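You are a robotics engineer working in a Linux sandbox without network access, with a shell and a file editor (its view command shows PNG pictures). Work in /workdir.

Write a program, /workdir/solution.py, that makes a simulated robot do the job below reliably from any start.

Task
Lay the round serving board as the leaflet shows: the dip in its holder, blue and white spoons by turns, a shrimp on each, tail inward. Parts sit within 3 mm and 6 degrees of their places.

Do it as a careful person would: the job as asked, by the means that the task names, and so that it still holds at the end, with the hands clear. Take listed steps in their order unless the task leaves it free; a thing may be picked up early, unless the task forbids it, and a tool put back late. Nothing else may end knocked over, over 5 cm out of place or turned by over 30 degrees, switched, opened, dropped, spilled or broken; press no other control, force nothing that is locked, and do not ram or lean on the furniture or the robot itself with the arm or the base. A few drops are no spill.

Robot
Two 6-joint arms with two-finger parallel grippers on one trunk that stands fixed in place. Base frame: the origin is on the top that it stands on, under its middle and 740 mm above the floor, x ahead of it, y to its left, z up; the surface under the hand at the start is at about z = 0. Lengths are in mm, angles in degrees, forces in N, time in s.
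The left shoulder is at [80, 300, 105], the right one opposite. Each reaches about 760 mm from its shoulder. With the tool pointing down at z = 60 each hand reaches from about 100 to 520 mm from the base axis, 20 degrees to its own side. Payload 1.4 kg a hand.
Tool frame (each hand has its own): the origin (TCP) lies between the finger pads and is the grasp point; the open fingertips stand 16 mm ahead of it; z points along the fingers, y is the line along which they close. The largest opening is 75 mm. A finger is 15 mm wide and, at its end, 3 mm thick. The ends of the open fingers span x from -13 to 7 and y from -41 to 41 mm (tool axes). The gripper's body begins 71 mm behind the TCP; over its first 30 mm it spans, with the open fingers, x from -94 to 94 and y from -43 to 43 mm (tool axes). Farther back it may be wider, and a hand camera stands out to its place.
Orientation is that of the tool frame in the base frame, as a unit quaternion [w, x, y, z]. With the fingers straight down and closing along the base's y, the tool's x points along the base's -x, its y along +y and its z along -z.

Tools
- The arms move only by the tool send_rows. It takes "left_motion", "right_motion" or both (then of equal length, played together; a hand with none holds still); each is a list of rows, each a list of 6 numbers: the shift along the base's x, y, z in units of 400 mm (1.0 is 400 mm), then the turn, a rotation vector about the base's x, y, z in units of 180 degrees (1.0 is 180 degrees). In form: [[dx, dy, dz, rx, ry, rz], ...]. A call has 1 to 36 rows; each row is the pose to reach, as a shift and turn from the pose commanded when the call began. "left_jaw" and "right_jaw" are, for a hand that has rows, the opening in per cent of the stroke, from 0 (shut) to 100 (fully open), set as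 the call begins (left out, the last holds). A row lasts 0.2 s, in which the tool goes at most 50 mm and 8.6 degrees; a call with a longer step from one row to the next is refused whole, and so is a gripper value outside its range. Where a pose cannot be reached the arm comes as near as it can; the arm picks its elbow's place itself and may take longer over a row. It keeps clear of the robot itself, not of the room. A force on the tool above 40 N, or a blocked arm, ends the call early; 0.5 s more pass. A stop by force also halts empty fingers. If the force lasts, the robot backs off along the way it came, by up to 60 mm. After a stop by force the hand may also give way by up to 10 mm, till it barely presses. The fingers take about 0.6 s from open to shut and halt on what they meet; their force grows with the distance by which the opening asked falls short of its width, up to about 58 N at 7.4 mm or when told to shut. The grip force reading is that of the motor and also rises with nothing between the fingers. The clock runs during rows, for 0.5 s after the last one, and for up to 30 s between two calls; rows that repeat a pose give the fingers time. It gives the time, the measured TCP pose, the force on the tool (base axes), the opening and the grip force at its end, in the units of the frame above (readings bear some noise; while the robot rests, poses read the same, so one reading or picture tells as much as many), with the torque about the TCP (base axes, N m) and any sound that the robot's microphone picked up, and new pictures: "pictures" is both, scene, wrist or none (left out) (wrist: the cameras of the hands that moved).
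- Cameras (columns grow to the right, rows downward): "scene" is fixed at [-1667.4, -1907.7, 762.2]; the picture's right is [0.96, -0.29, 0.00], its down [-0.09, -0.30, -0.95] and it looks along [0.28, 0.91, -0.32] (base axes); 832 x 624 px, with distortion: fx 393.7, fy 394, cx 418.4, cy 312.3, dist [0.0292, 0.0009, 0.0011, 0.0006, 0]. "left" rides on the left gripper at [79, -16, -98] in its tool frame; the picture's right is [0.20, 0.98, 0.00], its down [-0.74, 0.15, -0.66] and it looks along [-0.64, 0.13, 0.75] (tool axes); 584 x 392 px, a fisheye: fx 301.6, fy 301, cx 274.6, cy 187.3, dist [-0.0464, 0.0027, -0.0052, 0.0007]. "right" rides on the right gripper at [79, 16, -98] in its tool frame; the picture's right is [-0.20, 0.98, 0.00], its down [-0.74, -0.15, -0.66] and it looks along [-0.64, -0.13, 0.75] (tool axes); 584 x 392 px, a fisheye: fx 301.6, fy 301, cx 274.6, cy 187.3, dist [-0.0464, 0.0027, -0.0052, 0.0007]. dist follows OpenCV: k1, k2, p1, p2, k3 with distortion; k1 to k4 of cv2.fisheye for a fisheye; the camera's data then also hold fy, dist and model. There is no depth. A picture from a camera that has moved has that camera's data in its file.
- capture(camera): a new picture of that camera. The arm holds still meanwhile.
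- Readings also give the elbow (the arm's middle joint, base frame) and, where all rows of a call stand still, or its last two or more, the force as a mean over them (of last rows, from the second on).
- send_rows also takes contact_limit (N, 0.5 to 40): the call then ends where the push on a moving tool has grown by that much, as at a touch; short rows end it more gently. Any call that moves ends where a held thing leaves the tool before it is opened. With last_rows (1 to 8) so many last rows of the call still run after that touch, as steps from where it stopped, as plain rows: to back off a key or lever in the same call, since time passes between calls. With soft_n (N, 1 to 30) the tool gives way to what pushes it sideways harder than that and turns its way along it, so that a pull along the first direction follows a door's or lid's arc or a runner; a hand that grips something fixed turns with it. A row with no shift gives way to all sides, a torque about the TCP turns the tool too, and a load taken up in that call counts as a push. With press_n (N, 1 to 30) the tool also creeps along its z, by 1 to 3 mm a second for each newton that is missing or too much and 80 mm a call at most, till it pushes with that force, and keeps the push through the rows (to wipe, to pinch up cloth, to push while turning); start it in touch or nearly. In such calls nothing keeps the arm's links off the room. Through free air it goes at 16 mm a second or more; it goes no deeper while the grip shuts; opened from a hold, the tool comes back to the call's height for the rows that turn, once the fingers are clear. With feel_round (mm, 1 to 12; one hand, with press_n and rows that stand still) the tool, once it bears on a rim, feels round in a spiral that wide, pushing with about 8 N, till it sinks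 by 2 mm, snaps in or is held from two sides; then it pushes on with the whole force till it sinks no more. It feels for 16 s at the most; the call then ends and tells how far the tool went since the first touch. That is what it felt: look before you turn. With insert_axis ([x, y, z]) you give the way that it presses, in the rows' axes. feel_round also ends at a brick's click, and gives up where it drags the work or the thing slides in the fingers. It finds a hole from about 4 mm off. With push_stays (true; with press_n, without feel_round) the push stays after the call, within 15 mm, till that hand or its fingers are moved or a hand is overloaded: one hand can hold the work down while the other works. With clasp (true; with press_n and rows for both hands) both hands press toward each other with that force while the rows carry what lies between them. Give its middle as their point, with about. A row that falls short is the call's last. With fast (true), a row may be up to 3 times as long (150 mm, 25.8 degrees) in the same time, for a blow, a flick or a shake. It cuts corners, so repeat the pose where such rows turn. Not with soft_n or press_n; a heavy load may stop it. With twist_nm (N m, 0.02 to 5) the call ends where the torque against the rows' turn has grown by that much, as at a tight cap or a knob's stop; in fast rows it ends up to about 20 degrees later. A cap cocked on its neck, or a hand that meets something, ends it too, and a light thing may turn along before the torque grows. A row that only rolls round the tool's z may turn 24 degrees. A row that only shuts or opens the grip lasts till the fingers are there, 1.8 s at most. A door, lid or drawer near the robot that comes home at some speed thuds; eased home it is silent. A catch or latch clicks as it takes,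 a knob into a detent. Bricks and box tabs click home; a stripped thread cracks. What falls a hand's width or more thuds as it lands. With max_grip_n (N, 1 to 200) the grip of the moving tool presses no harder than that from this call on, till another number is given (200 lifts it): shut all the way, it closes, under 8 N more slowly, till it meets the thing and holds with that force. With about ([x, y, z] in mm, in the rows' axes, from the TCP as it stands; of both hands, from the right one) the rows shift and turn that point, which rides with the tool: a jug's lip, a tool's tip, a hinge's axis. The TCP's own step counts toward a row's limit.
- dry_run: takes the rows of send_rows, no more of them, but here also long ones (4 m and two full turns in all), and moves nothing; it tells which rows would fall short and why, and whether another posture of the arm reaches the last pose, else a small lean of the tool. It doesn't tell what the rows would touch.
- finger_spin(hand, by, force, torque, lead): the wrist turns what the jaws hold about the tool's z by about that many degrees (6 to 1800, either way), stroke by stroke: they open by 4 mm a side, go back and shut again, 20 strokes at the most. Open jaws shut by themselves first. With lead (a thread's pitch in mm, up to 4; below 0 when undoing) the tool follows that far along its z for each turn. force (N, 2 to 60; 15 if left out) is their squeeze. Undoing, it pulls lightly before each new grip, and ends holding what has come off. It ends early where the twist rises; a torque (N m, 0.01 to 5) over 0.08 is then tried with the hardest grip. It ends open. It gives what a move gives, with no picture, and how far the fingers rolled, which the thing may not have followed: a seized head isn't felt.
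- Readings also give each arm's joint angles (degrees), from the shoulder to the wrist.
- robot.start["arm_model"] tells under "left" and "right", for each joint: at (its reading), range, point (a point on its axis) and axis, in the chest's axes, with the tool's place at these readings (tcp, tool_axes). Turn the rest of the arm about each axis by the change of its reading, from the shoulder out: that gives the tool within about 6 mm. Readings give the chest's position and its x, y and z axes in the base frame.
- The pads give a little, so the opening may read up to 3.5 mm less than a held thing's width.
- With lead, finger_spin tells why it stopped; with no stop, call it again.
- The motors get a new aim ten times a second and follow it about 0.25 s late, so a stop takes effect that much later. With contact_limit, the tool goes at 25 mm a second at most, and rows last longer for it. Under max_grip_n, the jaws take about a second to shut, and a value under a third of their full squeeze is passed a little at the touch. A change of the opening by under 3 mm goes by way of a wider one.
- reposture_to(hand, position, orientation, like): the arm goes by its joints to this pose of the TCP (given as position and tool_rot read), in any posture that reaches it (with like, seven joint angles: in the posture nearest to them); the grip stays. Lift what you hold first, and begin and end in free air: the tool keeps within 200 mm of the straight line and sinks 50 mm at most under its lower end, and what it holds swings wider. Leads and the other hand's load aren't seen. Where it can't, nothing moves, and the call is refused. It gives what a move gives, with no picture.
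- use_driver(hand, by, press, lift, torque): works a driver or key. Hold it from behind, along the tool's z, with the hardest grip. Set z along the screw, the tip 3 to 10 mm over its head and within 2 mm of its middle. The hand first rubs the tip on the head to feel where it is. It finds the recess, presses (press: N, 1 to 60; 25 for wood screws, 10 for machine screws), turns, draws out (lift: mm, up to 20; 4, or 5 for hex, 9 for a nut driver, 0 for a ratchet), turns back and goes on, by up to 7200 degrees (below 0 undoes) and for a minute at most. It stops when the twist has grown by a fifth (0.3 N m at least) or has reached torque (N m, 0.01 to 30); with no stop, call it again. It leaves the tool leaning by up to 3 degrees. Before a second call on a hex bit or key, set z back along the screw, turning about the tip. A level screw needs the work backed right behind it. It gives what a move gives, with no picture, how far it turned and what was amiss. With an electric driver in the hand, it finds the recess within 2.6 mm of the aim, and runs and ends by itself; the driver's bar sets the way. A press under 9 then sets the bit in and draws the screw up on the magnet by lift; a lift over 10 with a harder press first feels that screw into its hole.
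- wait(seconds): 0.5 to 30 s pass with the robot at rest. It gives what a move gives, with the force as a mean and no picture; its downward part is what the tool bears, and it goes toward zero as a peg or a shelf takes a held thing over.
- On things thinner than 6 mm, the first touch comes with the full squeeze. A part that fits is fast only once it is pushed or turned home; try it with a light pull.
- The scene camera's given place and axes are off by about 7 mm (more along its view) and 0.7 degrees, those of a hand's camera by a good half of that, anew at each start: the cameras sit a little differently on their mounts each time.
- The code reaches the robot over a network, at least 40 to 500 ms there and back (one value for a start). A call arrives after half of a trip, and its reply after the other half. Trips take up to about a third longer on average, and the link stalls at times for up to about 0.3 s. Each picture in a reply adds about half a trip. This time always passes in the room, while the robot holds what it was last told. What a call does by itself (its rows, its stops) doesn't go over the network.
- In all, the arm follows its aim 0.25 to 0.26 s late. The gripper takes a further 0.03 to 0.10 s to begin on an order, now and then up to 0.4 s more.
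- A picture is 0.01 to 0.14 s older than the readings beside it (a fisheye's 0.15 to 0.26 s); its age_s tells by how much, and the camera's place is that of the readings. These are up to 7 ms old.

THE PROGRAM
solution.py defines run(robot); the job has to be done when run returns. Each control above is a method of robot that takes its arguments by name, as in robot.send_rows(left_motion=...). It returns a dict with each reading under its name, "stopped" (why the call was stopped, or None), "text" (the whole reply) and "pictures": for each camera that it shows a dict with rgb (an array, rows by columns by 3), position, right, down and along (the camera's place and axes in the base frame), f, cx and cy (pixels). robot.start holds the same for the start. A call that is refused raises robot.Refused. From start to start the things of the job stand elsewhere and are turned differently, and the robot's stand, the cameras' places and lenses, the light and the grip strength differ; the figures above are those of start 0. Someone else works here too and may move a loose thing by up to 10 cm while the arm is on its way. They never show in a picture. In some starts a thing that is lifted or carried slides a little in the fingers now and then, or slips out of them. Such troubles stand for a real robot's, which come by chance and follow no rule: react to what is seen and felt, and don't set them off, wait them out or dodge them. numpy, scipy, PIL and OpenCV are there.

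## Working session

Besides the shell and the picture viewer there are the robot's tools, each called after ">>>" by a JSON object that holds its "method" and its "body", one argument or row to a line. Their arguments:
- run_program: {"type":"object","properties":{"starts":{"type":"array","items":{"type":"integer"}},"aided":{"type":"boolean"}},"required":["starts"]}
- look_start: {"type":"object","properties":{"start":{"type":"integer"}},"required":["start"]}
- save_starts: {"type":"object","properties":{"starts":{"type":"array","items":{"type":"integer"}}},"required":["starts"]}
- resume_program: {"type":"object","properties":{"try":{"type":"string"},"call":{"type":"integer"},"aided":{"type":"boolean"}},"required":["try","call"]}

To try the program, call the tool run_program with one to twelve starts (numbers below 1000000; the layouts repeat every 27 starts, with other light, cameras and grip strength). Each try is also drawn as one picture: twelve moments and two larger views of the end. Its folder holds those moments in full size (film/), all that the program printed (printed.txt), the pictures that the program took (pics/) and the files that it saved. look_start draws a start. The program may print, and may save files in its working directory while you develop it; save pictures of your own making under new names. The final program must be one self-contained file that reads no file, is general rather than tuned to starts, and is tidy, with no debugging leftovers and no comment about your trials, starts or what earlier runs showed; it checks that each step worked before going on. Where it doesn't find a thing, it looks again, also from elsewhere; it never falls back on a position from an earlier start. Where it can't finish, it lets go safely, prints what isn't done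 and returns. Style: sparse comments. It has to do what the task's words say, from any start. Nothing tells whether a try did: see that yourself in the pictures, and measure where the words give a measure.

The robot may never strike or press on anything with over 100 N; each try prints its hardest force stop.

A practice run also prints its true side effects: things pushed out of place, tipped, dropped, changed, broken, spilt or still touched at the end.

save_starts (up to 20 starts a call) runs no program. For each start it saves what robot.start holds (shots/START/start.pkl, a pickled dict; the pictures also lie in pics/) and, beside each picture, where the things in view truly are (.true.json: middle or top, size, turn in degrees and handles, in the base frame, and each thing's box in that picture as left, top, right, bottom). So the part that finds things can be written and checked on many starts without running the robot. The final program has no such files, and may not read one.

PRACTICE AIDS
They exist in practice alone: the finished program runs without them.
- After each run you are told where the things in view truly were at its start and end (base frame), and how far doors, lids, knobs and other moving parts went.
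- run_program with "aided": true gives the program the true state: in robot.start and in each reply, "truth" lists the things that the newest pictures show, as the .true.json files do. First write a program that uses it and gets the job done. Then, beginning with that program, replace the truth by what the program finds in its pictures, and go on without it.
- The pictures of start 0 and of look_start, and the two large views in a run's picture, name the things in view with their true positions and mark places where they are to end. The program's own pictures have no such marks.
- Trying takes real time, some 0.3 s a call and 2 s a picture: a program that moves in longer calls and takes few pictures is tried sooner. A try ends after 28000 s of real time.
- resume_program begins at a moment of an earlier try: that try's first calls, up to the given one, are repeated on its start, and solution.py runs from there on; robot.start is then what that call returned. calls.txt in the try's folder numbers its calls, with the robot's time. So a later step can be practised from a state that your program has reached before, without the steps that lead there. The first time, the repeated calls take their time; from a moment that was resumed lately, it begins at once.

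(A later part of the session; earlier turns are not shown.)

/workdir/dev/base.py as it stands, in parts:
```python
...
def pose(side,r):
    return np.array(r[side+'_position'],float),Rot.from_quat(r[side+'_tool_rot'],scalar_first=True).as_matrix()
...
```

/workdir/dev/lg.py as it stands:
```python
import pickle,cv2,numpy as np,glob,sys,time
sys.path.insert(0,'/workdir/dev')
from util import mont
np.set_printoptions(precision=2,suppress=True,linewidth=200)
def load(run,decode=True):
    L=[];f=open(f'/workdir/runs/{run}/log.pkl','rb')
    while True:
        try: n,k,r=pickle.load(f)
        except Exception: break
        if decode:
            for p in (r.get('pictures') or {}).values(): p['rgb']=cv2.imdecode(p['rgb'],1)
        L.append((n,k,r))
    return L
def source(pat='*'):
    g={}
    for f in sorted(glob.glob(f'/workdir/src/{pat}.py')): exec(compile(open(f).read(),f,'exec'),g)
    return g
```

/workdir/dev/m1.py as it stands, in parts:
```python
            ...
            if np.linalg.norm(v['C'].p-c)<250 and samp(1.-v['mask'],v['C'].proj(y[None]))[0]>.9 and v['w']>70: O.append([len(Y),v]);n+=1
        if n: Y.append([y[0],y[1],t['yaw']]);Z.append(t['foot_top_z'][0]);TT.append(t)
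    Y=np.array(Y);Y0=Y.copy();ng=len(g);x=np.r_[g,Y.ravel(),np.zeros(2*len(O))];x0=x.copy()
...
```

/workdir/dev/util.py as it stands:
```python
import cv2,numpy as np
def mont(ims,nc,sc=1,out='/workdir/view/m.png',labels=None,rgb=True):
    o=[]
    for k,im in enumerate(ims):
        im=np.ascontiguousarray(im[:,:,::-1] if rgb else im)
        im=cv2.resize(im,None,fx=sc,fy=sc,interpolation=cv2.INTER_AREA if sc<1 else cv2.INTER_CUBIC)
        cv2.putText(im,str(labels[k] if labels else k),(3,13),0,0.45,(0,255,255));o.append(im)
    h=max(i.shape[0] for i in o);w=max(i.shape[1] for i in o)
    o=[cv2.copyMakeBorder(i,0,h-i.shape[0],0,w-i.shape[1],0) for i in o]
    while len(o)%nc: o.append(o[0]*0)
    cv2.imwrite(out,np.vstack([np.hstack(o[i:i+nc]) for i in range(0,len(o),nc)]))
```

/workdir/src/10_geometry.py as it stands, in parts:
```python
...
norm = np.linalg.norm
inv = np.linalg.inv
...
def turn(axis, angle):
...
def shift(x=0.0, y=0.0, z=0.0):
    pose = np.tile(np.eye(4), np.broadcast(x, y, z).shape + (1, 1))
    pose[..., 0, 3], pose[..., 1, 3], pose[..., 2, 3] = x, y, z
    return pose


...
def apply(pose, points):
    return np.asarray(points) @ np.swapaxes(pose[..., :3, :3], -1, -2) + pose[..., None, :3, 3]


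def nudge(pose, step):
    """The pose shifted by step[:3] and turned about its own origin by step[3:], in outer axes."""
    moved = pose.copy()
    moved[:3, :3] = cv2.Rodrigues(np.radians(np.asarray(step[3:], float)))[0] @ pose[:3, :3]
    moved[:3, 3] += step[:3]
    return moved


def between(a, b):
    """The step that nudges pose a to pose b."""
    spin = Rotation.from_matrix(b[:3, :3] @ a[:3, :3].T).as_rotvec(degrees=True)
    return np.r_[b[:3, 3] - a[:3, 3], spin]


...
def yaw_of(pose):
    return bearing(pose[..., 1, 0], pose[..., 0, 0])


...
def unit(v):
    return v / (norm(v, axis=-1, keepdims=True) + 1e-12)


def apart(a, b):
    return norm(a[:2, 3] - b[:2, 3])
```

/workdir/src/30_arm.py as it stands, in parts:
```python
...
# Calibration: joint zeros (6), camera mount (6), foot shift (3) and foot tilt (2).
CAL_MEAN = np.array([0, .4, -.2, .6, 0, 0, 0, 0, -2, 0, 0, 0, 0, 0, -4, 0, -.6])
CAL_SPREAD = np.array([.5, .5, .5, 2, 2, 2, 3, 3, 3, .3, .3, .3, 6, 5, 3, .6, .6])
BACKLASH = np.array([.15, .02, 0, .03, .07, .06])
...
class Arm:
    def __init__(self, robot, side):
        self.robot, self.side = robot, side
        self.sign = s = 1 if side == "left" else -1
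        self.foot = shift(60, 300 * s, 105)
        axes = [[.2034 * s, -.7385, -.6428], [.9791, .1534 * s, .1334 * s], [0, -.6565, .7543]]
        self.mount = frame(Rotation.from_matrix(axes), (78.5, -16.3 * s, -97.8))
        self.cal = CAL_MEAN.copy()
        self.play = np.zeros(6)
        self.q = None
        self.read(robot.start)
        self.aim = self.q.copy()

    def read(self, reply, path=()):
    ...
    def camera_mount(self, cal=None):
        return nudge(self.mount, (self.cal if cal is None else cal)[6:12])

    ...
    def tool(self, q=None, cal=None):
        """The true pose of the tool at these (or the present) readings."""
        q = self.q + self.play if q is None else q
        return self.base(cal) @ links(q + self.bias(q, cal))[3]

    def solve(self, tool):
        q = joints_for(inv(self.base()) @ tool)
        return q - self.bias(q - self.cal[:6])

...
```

View /workdir/view/m.png

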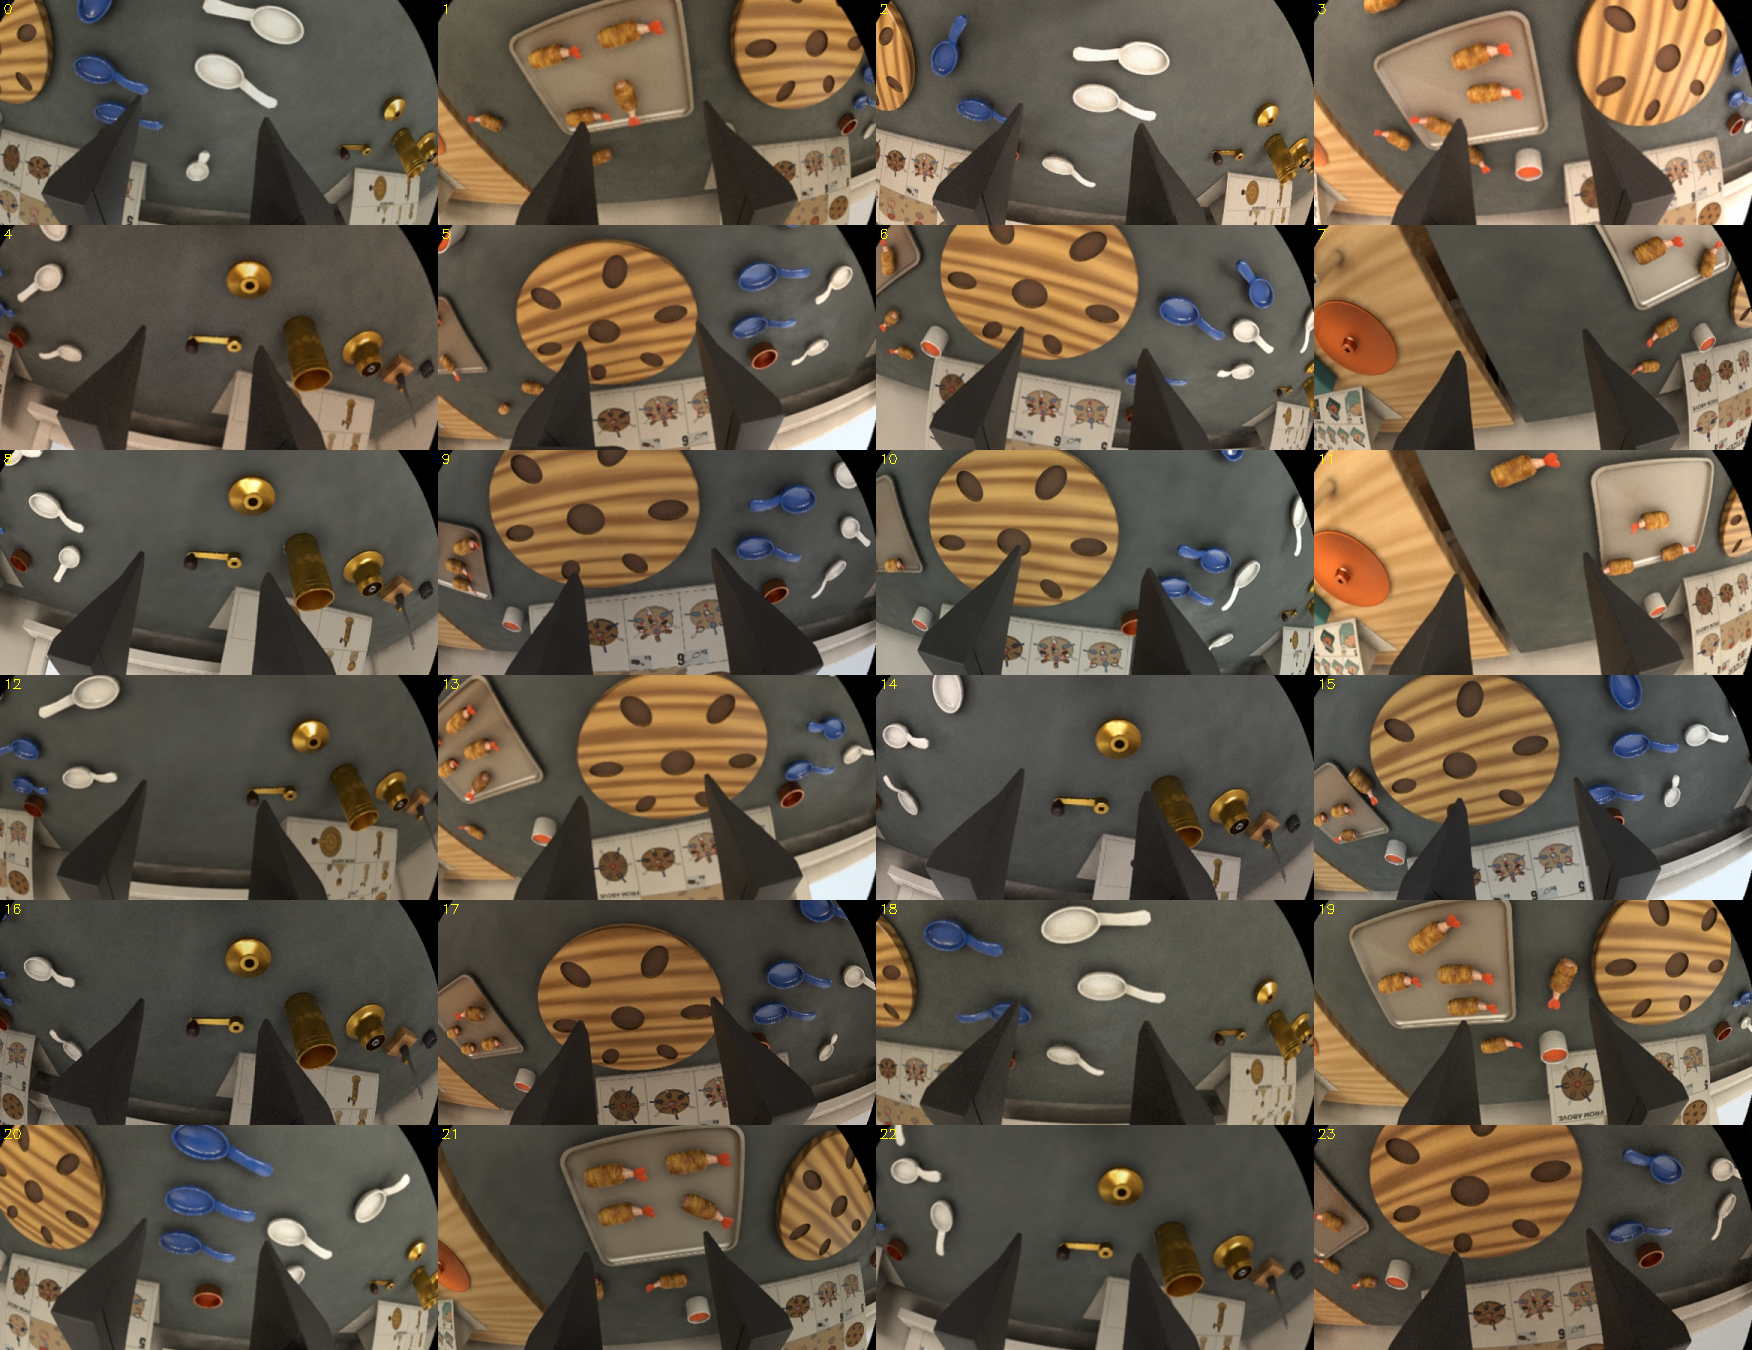

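```bash
cd /workdir && cat > src/40_shapes.py <<'E'
# The things: convex pieces, each with the colour that it shows at its outline

BOARD_RADIUS, BOARD_TOP, SEAT_RING, SEAT_FLOOR = 135.0, 23.0, 98.0, 20.0


def ring(a, b, z, count=36):
    t = np.linspace(0, 2 * np.pi, count, endpoint=False)
    return np.stack([a * np.cos(t), b * np.sin(t), np.full(count, z)], 1)


def lathe(profile, stretch=1.0, count=36):
    return np.vstack([ring(stretch * r, r, z, count) for r, z in profile])


def roll_shape(sections):
    return np.vstack([ring(r, .97 * r, x, 20)[:, [2, 0, 1]] + (0, 0, z) for x, r, z in sections])


def corners(xs, ys, zs):
    return np.array(list(itertools.product(xs, ys, zs)), float)


def spoon_shape(colour):
    bowl = lathe([(21.5, 19.7), (22.1, 18.4), (20.7, 10.3), (18.9, 6.3), (15.3, 3.3)], 1.51)
    handle = [corners([x], [-y, y], [z - 2, z]) for x, y, z in (
        (31, 7.8, 17.6), (42, 7.3, 24.3), (52, 6.9, 30.1), (62, 7.6, 32.9),
        (72, 8.3, 33.9), (81, 8.0, 33.3), (84.3, 3.3, 34.0))]
    return [(colour, bowl)] + [(colour, np.vstack(pair)) for pair in zip(handle, handle[1:])]


def shrimp_shape():
    body = roll_shape([(-23, 11, 0), (-16, 13.4, 0), (16, 13.3, 0), (21.4, 10.6, 0)])
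    neck = roll_shape([(-21, 8, -.9), (-35, 3.8, 6.5)])
    fin = np.array([(x, y, 6.3 - .49 * (x + 35) + z) for z in (-.8, .8) for x, y in (
        (-34, 0), (-35, 3), (-41, 7.3), (-47, 8.9), (-50, 6), (-48.6, 0))])
    return [("crust", body), ("flesh", neck), ("red", fin), ("red", fin * (1, -1, 1))]


def finger_shape(opening):
    cuts = [np.vstack([corners([x0], [y, y0], [z]), corners([x1], [y, y1], [z])])
            for z, x0, x1, y, y0, y1 in (
                (13.05, -3.8, 3.8, 0, 2, 2), (12.05, -7.1, 6.3, 0, 2.6, 2.6),
                (-13.15, -28.7, 5.6, .7, 6.7, 7.4), (-55.15, -66.3, 6, 3.5, 22, 24.5),
                (-72, -100, 7, 3.5, 24, 27))]
    return [("black", (np.vstack(piece) + (0, opening / 2, 0)) * (1, side, 1))
            for side in (-1, 1) for piece in (cuts[:3], cuts[2:])]


def seat_rims():
    """Points on the rims of the board's seats, and directions into the seats."""
    sixths = turn(2, 60 * np.arange(6))
    points = [ring(23.5, 23.5, BOARD_TOP), *apply(sixths @ shift(SEAT_RING), ring(23.35, 14.5, BOARD_TOP))]
    inward = [ring(-1, -1, 0), *apply(sixths, ring(-14.5, -23.35, 0))]
    return np.vstack(points), unit(np.vstack(inward))


SEAT_RIMS = seat_rims()
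SHAPES = {
    "board": [("wood", lathe([(134.7, BOARD_TOP - 1.15), (134.7, 0)], count=120))],
    "leaflet": [("paper", np.vstack([corners([0, 193], [-210, 210], [0]), corners([193], [-210, 210], [265])]))],
    "holder": [("copper", lathe([(28.5, 28), (27.8, 8), (26.2, 3.5)]))],
    "dip": [("white", lathe([(24, 41), (24, 1)]))],
    "blue spoon": spoon_shape("blue"),
    "white spoon": spoon_shape("white"),
    "shrimp": shrimp_shape(),
}
REST_HEIGHT = {"shrimp": 13.5}


class Thing:
    def __init__(self, kind, pose, shape=None):
        self.kind, self.pose = kind, pose
        self.shape = shape or SHAPES[kind]
        self.points = np.vstack([points for _, points in self.shape])
        self.hidden_below = BOARD_TOP - 3 if kind == "board" else -np.inf

    @property
    def middle(self):
        return apply(self.pose, [(self.points.min(0) + self.points.max(0)) / 2])[0]


E
cat > src/50_vision.py <<'E'
# Pictures

# Bounds on log brightness, log red/green and log green/blue, all against the table's colour.
COLOURS = {
    "table": ((-.9, -.1, -.12), (.4, .16, .2)),
    "black": ((-9, -.5, -.5), (-.25, .5, .5)),
    "wood": ((.1, .1, .4), (9, .7, 9)),
    "paper": ((.25, -.1, -.12), (9, .25, .3)),
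    "white": ((.25, -.1, -.12), (9, .25, .3)),
    "blue": ((-9, -9, -9), (9, .1, -.25)),
    "copper": ((-9, .3, -.1), (9, 9, 9)),
    "crust": ((-9, .2, .4), (9, 9, 9)),
    "flesh": ((-9, .3, -.1), (9, 9, 9)),
    "red": ((-.3, .6, -.1), (9, 9, 9)),
}
SOFTNESS = np.array([.2, .12, .16], np.float32)


def tones(rgb):
    r, g, b = np.moveaxis(np.log(rgb + .08), -1, 0)
    return np.stack([(r + g) / 2 - .08, r - g, g - b], -1)


def likeness(tone, bounds):
    inside = np.minimum(tone - bounds[..., 0, :], bounds[..., 1, :] - tone) / SOFTNESS
    return np.clip(inside.min(-1) + .5, 0, 1)


def sample(image, pixels):
    return cv2.remap(image, pixels.astype(np.float32), None, cv2.INTER_LINEAR)


class View:
    """A picture from an arm's camera. Its slack is what the joints were off when it was taken."""

    def __init__(self, arm, picture):
        self.arm, self.q, self.opening = arm, arm.q + arm.play, arm.opening
        self.rgb = cv2.GaussianBlur(picture["rgb"].astype(np.float32), (0, 0), .6)
        self.focal = np.array([picture["f"] - 1.15, picture["fy"] - 1.45])
        self.centre = np.array([picture["cx"] + 1, picture["cy"] - 1])
        self.lens = np.r_[np.asarray(picture["dist"])[::-1], 1]
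        self.slack = np.zeros(6)
        self.free = np.ones(self.rgb.shape[:2], np.float32)
        self.update()
        self.slope = np.stack([between(self.pose, arm.tool(self.q, cal) @ arm.camera_mount(cal))
                               for cal in arm.cal + .01 * np.eye(len(arm.cal))], 1) / .01

    def update(self):
        self.tool = self.arm.tool(self.q + self.slack)
        self.pose = self.tool @ self.arm.camera_mount()
        self.eye = self.pose[:3, 3]

    def project(self, points):
        v = (points - self.eye) @ self.pose[:3, :3]
        across = np.hypot(v[..., 0], v[..., 1]) + 1e-9
        angle = np.minimum(np.arctan2(across, v[..., 2]), 1.6)
        scale = angle * np.polyval(self.lens, angle**2) / across
        return v[..., :2] * scale[..., None] * self.focal + self.centre

    def hit(self, pixels, height):
        """Where the rays through these pixels meet a level plane."""
        m = (pixels - self.centre) / self.focal
        angle = bent = norm(m, axis=-1, keepdims=True) + 1e-9
        for _ in range(6):
            angle = bent / np.polyval(self.lens, np.minimum(angle, 1.6)**2)
        ray = np.concatenate([m * np.sin(angle) / bent, np.cos(angle)], -1) @ self.pose[:3, :3].T
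        return self.eye + ray * (height - self.eye[2]) / np.minimum(ray[..., 2:], -.02)

    def paint(self, image, thing, value):
        for _, points in thing.shape:
            pixels = self.project(apply(thing.pose, points))
            cv2.fillConvexPoly(image, cv2.convexHull(np.round(pixels).astype(np.int32)), value)

    def mask(self, balls=()):
        """Marks what the lens's edge, the own hand and these balls hide."""
        free = np.zeros(self.rgb.shape[:2], np.uint8)
        cv2.circle(free, np.round(self.centre).astype(int), 300, 1, -1)
        body = [("black", corners([-60, 9], [y, y + 15], [-66, -90])) for y in range(-60, 60, 15)]
        self.paint(free, Thing("hand", self.tool, finger_shape(self.opening) + body), 0)
        for centres, radii in balls:
            ahead = unit(centres - self.eye) @ self.pose[:3, 2] > .3
            sizes = 1.15 * self.focal[0] * radii / norm(centres - self.eye, axis=1)
            for pixel, size in zip(self.project(centres[ahead]), sizes[ahead]):
                cv2.circle(free, np.round(pixel).astype(int), int(size), 0, -1)
        self.free = cv2.erode(free, np.ones((5, 5)), borderValue=0).astype(np.float32)

    def shows(self, thing):
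        way = thing.middle - self.eye
        if norm(way) > 520 or -way[2] < .4 * norm(way) and thing.kind != "leaflet":
            return False
        return sample(self.free, self.project(apply(thing.pose, thing.points))[None]).mean() > .1

    def colour_map(self, colour):
        tone = tones(self.rgb / self.arm.grey)
        return likeness(tone, np.float32(COLOURS[colour])) * self.free


def outline(view, thing, count=110):
    """Points on the thing's outline, their pixels, outward normals and colour bounds."""
    points = apply(thing.pose, thing.points)
    ahead = unit(points.mean(0) - view.eye)
    right = unit(np.cross(view.pose[:3, 1], ahead))
    plane = np.stack([right, np.cross(ahead, right)])
    flat = view.focal[0] * (points - view.eye) @ plane.T / ((points - view.eye) @ ahead)[:, None]
    hulls, begin = [], 0
    for _, piece in thing.shape:
        part = flat[begin:begin + len(piece)].astype(np.float32)
        hulls.append(begin + cv2.convexHull(part, returnPoints=False)[:, 0])
        begin += len(piece)
    sizes = [len(hull) for hull in hulls]
    a, b = np.concatenate(hulls), np.concatenate([np.roll(hull, -1) for hull in hulls])
    side = flat[b] - flat[a]
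    out = unit(side[:, ::-1] * (1, -1))
    run = np.r_[0, np.cumsum(norm(side, axis=1) + 1e-9)]
    count = min(count * min(len(hulls), 1.5), run[-1] / 2)
    at = np.interp(np.arange(.5, count - .1) * run[-1] / count, run, np.arange(len(run)))
    k, part = at.astype(int), at[:, None] % 1
    beyond = (flat[a[k]] + part * side[k] + .7 * out[k]) @ out.T - (out * flat[a]).sum(1)
    bare = np.maximum.reduceat(beyond, np.cumsum([0] + sizes[:-1]), axis=1).min(1) > 0
    k, part = k[bare], part[bare]
    points = points[a[k]] * (1 - part) + points[b[k]] * part
    along = side[k] @ plane
    bounds = np.repeat([COLOURS[colour] for colour, _ in thing.shape], sizes, 0)[k]
    if thing.kind == "board":
        rims, inward = SEAT_RIMS
        points = np.vstack([points, apply(thing.pose, rims)])
        along = np.vstack([along, np.cross(inward, (0, 0, 1)) @ thing.pose[:3, :3].T])
        bounds = np.broadcast_to(COLOURS["wood"], (len(points), 2, 3))
    pixels = view.project(points)
    normals = unit((view.project(points + .1 * unit(along)) - pixels)[:, ::-1] * (1, -1))
    keep = points[:, 2] > thing.hidden_below
    return points[keep], pixels[keep], normals[keep], bounds[keep]


class Sight:
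    """The edges that a view shows within reach (pixels) of a thing's outline."""

    def __init__(self, view, thing, reach):
        self.view, self.thing = view, thing
        points, pixels, normals, bounds = outline(view, thing)
        self.share = self.quality = self.count = 0
        if not len(points):
            return
        steps = np.arange(-reach - 4, reach + 4.1, .5)
        strips = pixels[:, None] + normals[:, None] * steps[:, None]
        rgb = sample(view.rgb, strips) / view.arm.grey
        free = sample(view.free, strips) > .99
        like = gaussian_filter1d(likeness(tones(rgb), bounds[:, None]), 1.2, axis=1)
        fall = (like[:, 3:-13] - like[:, 13:-3]) * (free[:, 4:-12] & free[:, 12:-4])
        change = norm(gaussian_filter1d(rgb, 1.2, axis=1, order=1), axis=2)
        peak = (change[:, 8:-8] >= change[:, 7:-9]) & (change[:, 8:-8] > change[:, 9:-7])
        score = np.where(peak & (fall > .3), fall * np.sqrt(change[:, 8:-8]), 0)
        j = score.argmax(1) + 8
        before, top, after = (change[np.arange(len(j)), j + d] for d in (-1, 0, 1))
        offset = steps[j] + .25 * (before - after) / np.minimum(before - 2 * top + after, -1e-9)
        middle = len(steps) // 2
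        seen = free[:, middle - 4:middle + 5].all(1)
        found = seen & (score.max(1) > 0)
        pixels_per_mm = view.focal[0] / norm(points - view.eye, axis=1)
        noise = np.hypot(.3, ROUGHNESS.get(thing.kind, .25) * pixels_per_mm)
        self.share, self.count = seen.mean(), found.sum()
        self.quality = (found & (abs(offset) < 1 + 1.5 * noise)).sum() / max(seen.sum(), 12)
        if thing.kind == "board":
            wall = ((view.project(points - (0, 0, 2.5)) - pixels) * normals).sum(1)
            noise = np.hypot(noise, np.maximum(wall, 0))
        self.points = apply(inv(thing.pose), points[found])
        self.normals, self.noise = normals[found], np.hypot(noise[found], (reach - 2) / 3)
        self.edges = (pixels + normals * offset[:, None])[found]

    def equations(self):
        """Weighted misses, and their slopes for a nudge of the thing and of the camera."""
        view, points = self.view, apply(self.thing.pose, self.points)
        probes = view.project(points + .01 * np.eye(4, 3, -1)[:, None])
        miss = ((probes - self.edges) * self.normals).sum(-1)
        push, miss = (miss[1:] - miss[0]).T / .01, miss[0]
        independent = min(1, (100 if self.thing.kind == "board" else 25) / self.count)
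        weight = np.sqrt(independent / (self.noise**2 + .5 * miss**2))[:, None]
        slopes = [weight * np.c_[push, np.radians(np.cross(points - origin, push))]
                  for origin in (self.thing.pose[:3, 3], view.eye)]
        return weight[:, 0] * miss, slopes[0], -slopes[1]


ROUGHNESS = {"board": .05, "shrimp": .6, "leaflet": 3}
SLACK = np.array([.12, .08, .08, .12, .12, .12])
LYING = np.array([30, 30, .05, .05, .05, 30])


def adjust(views, spreads, reaches=(6, 3, 2), arms=(), slack=SLACK):
    """Fits things ({thing: spread of its pose}), views and the arms' calibration to the edges."""
    sigma = {**spreads, **{view: slack for view in views}, **{arm: CAL_SPREAD for arm in arms}}
    ends = np.cumsum([len(s) for s in sigma.values()])
    index = {key: np.arange(end - len(sigma[key]), end) for key, end in zip(sigma, ends)}
    prior = np.concatenate(list(sigma.values()))**-2.0
    x = np.concatenate([np.zeros(6 * len(spreads))] + [view.slack for view in views]
                       + [arm.cal - CAL_MEAN for arm in arms])
    guess = {thing: thing.pose for thing in spreads}
    axes = {thing: np.kron(np.eye(2), turn(2, yaw_of(thing.pose))[:3, :3]) for thing in spreads}
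    for reach in reaches:
        sights = [Sight(view, thing, reach) for view in views for thing in spreads if view.shows(thing)]
        for _ in range(2):
            normal, pull = np.diag(prior), prior * x
            for sight in sights:
                if sight.count < 10 or reach < 3 and sight.quality < .3:
                    continue
                view, thing = sight.view, sight.thing
                miss, by_thing, by_camera = sight.equations()
                at = np.r_[index[thing], index[view], index.get(view.arm, [])].astype(int)
                by_cal = by_camera @ view.slope
                slope = np.c_[by_thing @ axes[thing], by_cal[:, :6], by_cal][:, :len(at)]
                normal[np.ix_(at, at)] += slope.T @ slope
                pull[at] += slope.T @ miss
            x = x - np.linalg.solve(normal, pull)
            for thing in spreads:
                thing.pose = nudge(guess[thing], axes[thing] @ x[index[thing]])
            for arm in arms:
                arm.cal = CAL_MEAN + x[index[arm]]
            for view in views:
                view.slack = x[index[view]]
                view.update()
    return sights


E
python - <<'E'
import re
p='/workdir/src/30_arm.py';s=open(p).read()
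s=s.replace("return nudge(self.mount, (self.cal if cal is None else cal)[6:12])","return nudge(np.eye(4), (self.cal if cal is None else cal)[6:12]) @ self.mount")
s=s.replace("CAL_MEAN = np.array([0, .4, -.2, .6, 0, 0, 0, 0, -2,","CAL_MEAN = np.array([0, .4, -.2, .6, 0, 0, 0, 0, 0,")
s=s.replace("2, 2, 2, 3, 3, 3, .3, .3, .3, 6","2, 2, 2, .3, .3, .3, .3, .3, .3, 6")
s=s.replace("(78.5, -16.3 * s, -97.8))","(78.5, -16.3 * s, -99.8))\n        self.grey = np.full(3, 80, np.float32)")
open(p,'w').write(s)
E
cat > dev/v1.py <<'E'
from lg import *
globals().update(source('[1-5]0*'))
class R: pass
def views_of(L):
    r=R();r.start=L[0][2];arms=[Arm(r,s) for s in('left','right')];V=[]
    for n,k,rep in L:
        for a in arms: a.read(rep)
        for a in arms:
            if a.side in (rep.get('pictures') or {}):
                v=View(a,rep['pictures'][a.side]);o=arms[a is arms[0]];v.other=(o,o.q.copy());V.append(v)
    return arms,V
def setup(arms,V):
    out=[]
    for a in arms:
        W=[v for v in V if v.arm is a]
        import copy
        m=copy.copy(W[0]);m.rgb=np.mean([v.rgb for v in W],0)
        px=np.concatenate([v.rgb[10:150:6,120:430:6].reshape(-1,3) for v in W]);g=np.percentile(px,30,axis=0)
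        for it in range(4):
            a.grey=g.astype(np.float32);g=np.median(px[likeness(tones(px/g),np.array(COLOURS['table']))>.5],0)
        m.free[270:]=0
        F=Thing('hand',m.tool,finger_shape(75));S=adjust([m],{F:np.array([4,4,4,.3,.3,.3])},(20,12,6,3,2,2),slack=np.full(6,1e-3))
        a.mount=inv(F.pose)@m.pose
        print(a.side,a.grey,between(np.eye(4),inv(m.tool)@F.pose),round(S[0].quality,2),S[0].count)
        for v in W+[m]: v.update();v.mask()
        out.append(np.clip(m.rgb*(1+.6*(1-m.free[...,None])*[1,0,0])*1.3,0,255).astype(np.uint8))
    return out
if __name__=='__main__':
    ims=[]
    for s in range(27,39):
        arms,V=views_of(load('011_start%d'%s));ims+=setup(arms,V)
    mont(ims[:6],3,.9)
E
cd dev && python v1.py
```

```text
left [80.76 82.   74.06] [ 3.75 -3.03 -1.1  -0.03 -0.13  0.04] 0.95 60
right [83.78 78.76 64.3 ] [ 0.01 -1.1   0.14 -0.06 -0.08  0.04] 0.98 61
left [93.85 88.91 78.91] [-3.31 -0.08  2.55  0.23 -0.13 -0.1 ] 0.98 61
right [109.2  100.89  88.67] [ 1.4  -0.19  1.7   0.1  -0.05 -0.08] 0.95 61
left [87.1  80.12 70.08] [-4.31 -2.14  6.34  0.11 -0.19  0.05] 0.94 61
right [99.1  94.03 82.52] [ 0.4  -4.77  6.23 -0.19 -0.04  0.09] 0.91 61
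left [94.92 92.42 82.7 ] [-0.61  0.79 -0.72  0.09  0.01  0.08] 1.0 60
right [75.01 72.86 63.68] [ 0.04 -0.   -4.33 -0.06  0.01  0.04] 1.0 59
left [87.11 86.8  79.05] [ 0.92 -0.99 -2.66  0.36  0.07 -0.13] 1.0 61
right [93.28 92.89 87.49] [  9.02   1.09 -13.21   0.17   0.06  -0.04] 1.0 57
left [ 96.88 100.95  93.9 ] [ 6.27 -0.26 -4.69  0.09  0.04 -0.04] 0.95 60
right [101.12  97.27  83.9 ] [ 2.65 -0.   -6.25 -0.14  0.02  0.09] 1.0 58
left [77.16 76.14 67.02] [-4.72 -0.55  2.22  0.11 -0.1   0.02] 0.98 61
right [80.73 78.74 68.45] [ 2.24 -0.76 -2.36  0.16  0.14 -0.09] 0.98 60
left [88.93 88.15 83.73] [ 4.18  0.27  0.65 -0.   -0.02  0.07] 0.95 60
right [89.93 93.47 90.22] [-5.15 -3.6   6.64  0.34 -0.14 -0.14] 0.95 60
left [65.97 65.57 59.62] [ 1.04 -1.82  0.48  0.31 -0.1  -0.13] 0.97 60
right [80.44 75.86 66.19] [ 6.31  2.01 -7.11  0.12 -0.17 -0.08] 1.0 61
left [82.04 80.59 70.04] [ 3.44 -0.9  -4.35  0.24  0.03 -0.1 ] 0.98 60
right [83.48 81.68 70.08] [ 2.13  4.42 -2.6   0.1   0.11 -0.06] 0.98 60
left [86.77 86.28 76.59] [ 2.41 -1.14  3.39 -0.23 -0.09  0.19] 0.92 59
right [65.21 64.28 55.58] [-5.6  -0.85  1.86  0.11  0.03 -0.15] 0.98 59
left [70.54 69.86 62.97] [-7.07 -0.9   1.56  0.21 -0.01 -0.01] 1.0 60
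right [91.92 86.85 75.38] [  3.98   0.95 -10.46  -0.01  -0.03  -0.04] 1.0 55
```

View /workdir/view/m.png

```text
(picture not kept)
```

```bash
cd /workdir && ls src && python - <<'E'
p='/workdir/src/50_vision.py';s=open(p).read()
s=s.replace('corners([-60, 9], [y, y + 15], [-66, -90])','corners([-60, 7], [y, y + 15], [-71, -95])')
s+='''def align(view, thing, evidence, reach, step=2):
    """Slides the thing, level, to where its outline best parts its colours from others."""
    _, pixels, normals, bounds = outline(view, thing, 40)
    grid = np.arange(-reach, reach + 1, step)
    moves = corners(grid, grid, [0])[:, None, :2]
    score = np.zeros(len(moves))
    for colour, image in evidence.items():
        own = (bounds == COLOURS[colour]).all((1, 2))
        if own.any():
            inner, outer = (sample(image, moves + pixels[own] + d * normals[own]) for d in (-3, 3))
            score += (inner * (sample(view.free, moves + pixels[own] + 3 * normals[own]) - outer)).sum(1)
    middle = thing.middle
    spot = view.hit(view.project(middle) + moves[score.argmax(), 0], middle[2])
    thing.pose = shift(*(spot - middle)) @ thing.pose
    return score.max() / max(len(pixels), 1)


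def evidence_for(view, kind):
    return {colour: cv2.GaussianBlur(view.colour_map(colour), (0, 0), 1.2)
            for colour in {colour for colour, _ in SHAPES[kind]}}


'''
open(p,'w').write(s)
E
cat > dev/v2.py <<'E'
from v1 import *
KIND={'board':'board','blue tasting':'blue spoon','white tasting':'white spoon','shrimp':'shrimp','holder':'holder','dip cup':'dip'}
def truth_things(T):
    o=[]
    for t in T:
        for key,kind in KIND.items():
            if key in t['name']:
                off={'blue spoon':-25.5,'white spoon':-25.5,'shrimp':14.5}.get(kind,0)
                P=shift(*t['centre'][:2],t['foot_top_z'][0]+REST_HEIGHT.get(kind,0))@turn(2,t['yaw'])@shift(off)
                if not any(x.kind==kind and apart(x.pose,P)<10 for x in o): o.append(Thing(kind,P));o[-1].true=P.copy();o[-1].t=t
    return o
def overlay(v,things,sc=2):
    im=cv2.resize(np.clip(v.rgb,0,255).astype(np.uint8),None,fx=sc,fy=sc,interpolation=cv2.INTER_CUBIC)
    for t in things:
        if v.shows(t):
            for u in outline(v,t)[1]: cv2.circle(im,np.round(u*sc+(sc-1)/2).astype(int),1,(0,255,0),-1)
            S=Sight(v,t,3)
            if S.count:
                for u in S.edges: cv2.circle(im,np.round(u*sc+(sc-1)/2).astype(int),1,(255,0,255),-1)
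    return im
def calibrated(run):
    L=load(run);arms,V=views_of(L);setup(arms,V)
    T=truth_things([t for n,k,r in L for t in r.get('truth',[])]);B=[t for t in T if t.kind=='board'][0]
    good=[]
    for v in V:
        if v.shows(B):
            b=Thing('board',B.pose);sc=align(v,b,evidence_for(v,'board'),36)
            if sc>.3:
                S=adjust([v],{b:np.array([30,30,30,4,4,10])},(8,5,3,2),slack=np.full(6,1e-3))
                if S and S[0].quality>.7: good.append((v,B.pose@inv(b.pose)@v.pose))
    for a in arms:
        W=[(v,p) for v,p in good if v.arm is a];w=np.repeat([1/2,1/.5],3)
        A=np.vstack([v.slope*w[:,None] for v,p in W]+[np.diag(1/CAL_SPREAD)]);b=np.concatenate([between(v.pose,p)*w for v,p in W]+[np.zeros(17)])
        a.cal=a.cal+np.linalg.lstsq(A,b,rcond=None)[0];print(a.side,len(W),end=' ')
    for v in V: v.update()
    t0=time.time();S=adjust(V,{t:LYING if t is not B else np.full(6,.05) for t in T},(10,6,3,2),arms=arms)
    print(run,len(T),'%.1f s'%(time.time()-t0))
    return arms,V,T,S
if __name__=='__main__':
    import v1,collections;v1.print=lambda *a:0
    E=collections.defaultdict(list);Q=collections.defaultdict(list);C=collections.defaultdict(list);cal=[];sl=[]
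    rng=np.random.default_rng(0)
    for s in range(27,39):
        arms,V,T,S=calibrated('011_start%d'%s);cal+=[a.cal for a in arms];sl+=[v.slack for v in V]
        for t in T: E[t.kind].append(between(np.eye(4),inv(t.true)@t.pose)[[0,1,5]])
        for x in S:
            if x.share>.6: Q[x.thing.kind].append(x.quality)
            if x.share>.6 and norm(x.view.eye-x.thing.middle)<380:
                v,t=x.view,x.thing;tone=tones(v.rgb/v.arm.grey)
                P,u,n,b=outline(v,t)
                for c in {c for c,_ in t.shape}:
                    own=(b==COLOURS[c]).all((1,2))
                    for d,nm in((-2.5,'in'),(3,'out')):
                        px=(u+d*n)[own][None]
                        if px.size: C[t.kind+' '+c+' '+nm].append(sample(tone,px)[0][sample(v.free,px)[0]>.99])
                if t.kind=='dip':
                    px=v.project(apply(t.pose,ring(10,10,35)))[None];C['dip top'].append(sample(tone,px)[0][sample(v.free,px)[0]>.99])
                if t.kind=='board':
                    px=v.project(apply(t.pose,SEAT_RIMS[0]+5*SEAT_RIMS[1]))[None];C['seat'].append(sample(tone,px)[0][sample(v.free,px)[0]>.99])
    for k in E: e=np.array(E[k]);print(k,len(e),np.median(e,0),e.std(0),abs(e).max(0),'quality',np.percentile(Q[k],[2,10,50]))
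    print(np.mean(cal,0),np.std(cal,0),np.std(sl,0),sep='\n')
    C={k:np.vstack(c) for k,c in C.items()};pickle.dump(C,open('col.pkl','wb'))
    for k in sorted(C): print('%-24s'%k,*np.percentile(C[k],[1,10,50,90,99],axis=0).T)
E
cd dev && sed -i 's/np.array(\[4,4,4,.3/np.array([8,8,8,.3/' v1.py && python v2.py
```

```text
10_geometry.py
20_kinematics.py
30_arm.py
40_shapes.py
50_vision.py
left 2 right 0 011_start27 15 1.5 s
left 2 right 0 011_start28 15 1.4 s
left 0 right 4 011_start29 15 1.1 s
left 3 right 0 011_start30 15 1.4 s
left 0 right 1 011_start31 15 1.3 s
left 4 right 0 011_start32 15 1.6 s
left 0 right 2 011_start33 15 1.0 s
left 0 right 3 011_start34 15 1.2 s
left 0 right 3 011_start35 15 1.3 s
left 2 right 1 011_start36 15 1.2 s
left 6 right 0 011_start37 15 1.3 s
left 0 right 3 011_start38 15 0.9 s
board 12 [ 0.  0. -0.] [0.   0.   0.01] [0.   0.   0.02] quality [0.06 0.16 0.86]
blue spoon 36 [0.24 0.01 0.19] [0.92 1.05 0.51] [1.93 2.11 1.14] quality [0.07 0.64 0.82]
shrimp 72 [-0.55 -0.26 -0.13] [1.18 1.5  0.7 ] [4.01 3.62 2.  ] quality [0.46 0.62 0.82]
white spoon 36 [0.49 0.47 0.2 ] [1.79 2.42 0.89] [4.45 6.72 2.17] quality [0.04 0.39 0.88]
holder 12 [-0.2   0.43 -1.93] [1.53 1.38 7.96] [ 3.69  3.19 18.45] quality [0.34 0.71 0.89]
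dip 12 [-0.5   0.47 -1.9 ] [ 1.8   1.92 11.66] [ 5.67  4.49 26.72] quality [0.49 0.59 0.79]
[ 0.08  0.44 -0.21  0.31 -0.05 -0.33  0.08  0.05  0.01  0.02 -0.09 -0.04 -0.84  1.46 -3.32  0.11 -0.63]
[0.52 0.33 0.29 2.   1.49 1.77 0.07 0.07 0.04 0.14 0.18 0.05 8.45 4.37 1.83 0.36 0.48]
[0.07 0.04 0.03 0.08 0.06 0.06]
blue spoon blue in       [-1.03 -0.61 -0.17  0.17  0.46] [-0.5  -0.37 -0.23 -0.13 -0.02] [-0.65 -0.58 -0.5  -0.37 -0.11]
blue spoon blue out      [-0.95 -0.63 -0.24  0.02  0.19] [-0.14 -0.03 -0.01  0.01  0.04] [-0.33 -0.06 -0.03  0.    0.03]
board wood in            [0.1  0.27 0.52 0.72 0.84] [0.14 0.22 0.27 0.33 0.36] [0.17 0.3  0.41 0.45 0.48]
board wood out           [-0.73 -0.5  -0.26 -0.03  0.13] [-0.01  0.02  0.31  0.35  0.41] [-0.02  0.02  0.24  0.44  0.62]
dip top                  [0.22 0.3  0.41 0.56 0.6 ] [0.58 0.69 0.81 0.87 0.9 ] [0.25 0.44 0.53 0.61 0.67]
dip white in             [-0.09  0.16  0.51  0.72  0.83] [0.01 0.03 0.06 0.24 0.44] [-0.07 -0.02  0.01  0.06  0.18]
dip white out            [-0.73 -0.49 -0.26  0.06  0.31] [-0.03 -0.01  0.01  0.04  0.06] [-0.02 -0.    0.02  0.05  0.09]
holder copper in         [-0.97 -0.77 -0.12  0.47  0.75] [0.28 0.39 0.48 0.8  1.12] [0.18 0.27 0.4  0.66 1.06]
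holder copper out        [-0.76 -0.58 -0.33  0.05  0.19] [-0.02 -0.01  0.02  0.06  0.12] [-0.06 -0.03  0.    0.04  0.08]
seat                     [-0.69 -0.47 -0.26 -0.06  0.07] [0.26 0.28 0.3  0.34 0.43] [0.15 0.18 0.22 0.45 0.72]
shrimp crust in          [-0.47 -0.13  0.28  0.58  0.75] [0.25 0.31 0.37 0.44 0.49] [0.17 0.43 0.61 0.72 0.84]
shrimp crust out         [-0.83 -0.41  0.22  0.51  0.84] [-0.    0.03  0.1   0.17  0.24] [-0.01  0.02  0.07  0.13  0.2 ]
shrimp flesh in          [0.11 0.4  0.69 0.84 1.  ] [0.09 0.19 0.27 0.39 0.66] [0.06 0.09 0.13 0.27 0.58]
shrimp flesh out         [-0.75 -0.42  0.11  0.44  0.72] [0.01 0.04 0.12 0.21 0.62] [-0.01  0.02  0.07  0.14  0.29]
shrimp red in            [0.18 0.28 0.39 0.54 0.72] [0.4  0.67 0.84 0.94 0.99] [0.12 0.23 0.39 0.51 0.59]
shrimp red out           [-0.61 -0.26  0.23  0.52  0.84] [0.01 0.04 0.12 0.19 0.32] [-0.02  0.01  0.06  0.12  0.19]
white spoon white in     [-0.28  0.34  0.83  0.98  1.07] [-0.04  0.    0.04  0.06  0.07] [-0.08 -0.04 -0.    0.02  0.05]
white spoon white out    [-0.89 -0.54 -0.15  0.1   0.89] [-0.03 -0.01  0.01  0.04  0.06] [-0.04 -0.02  0.01  0.03  0.07]
```

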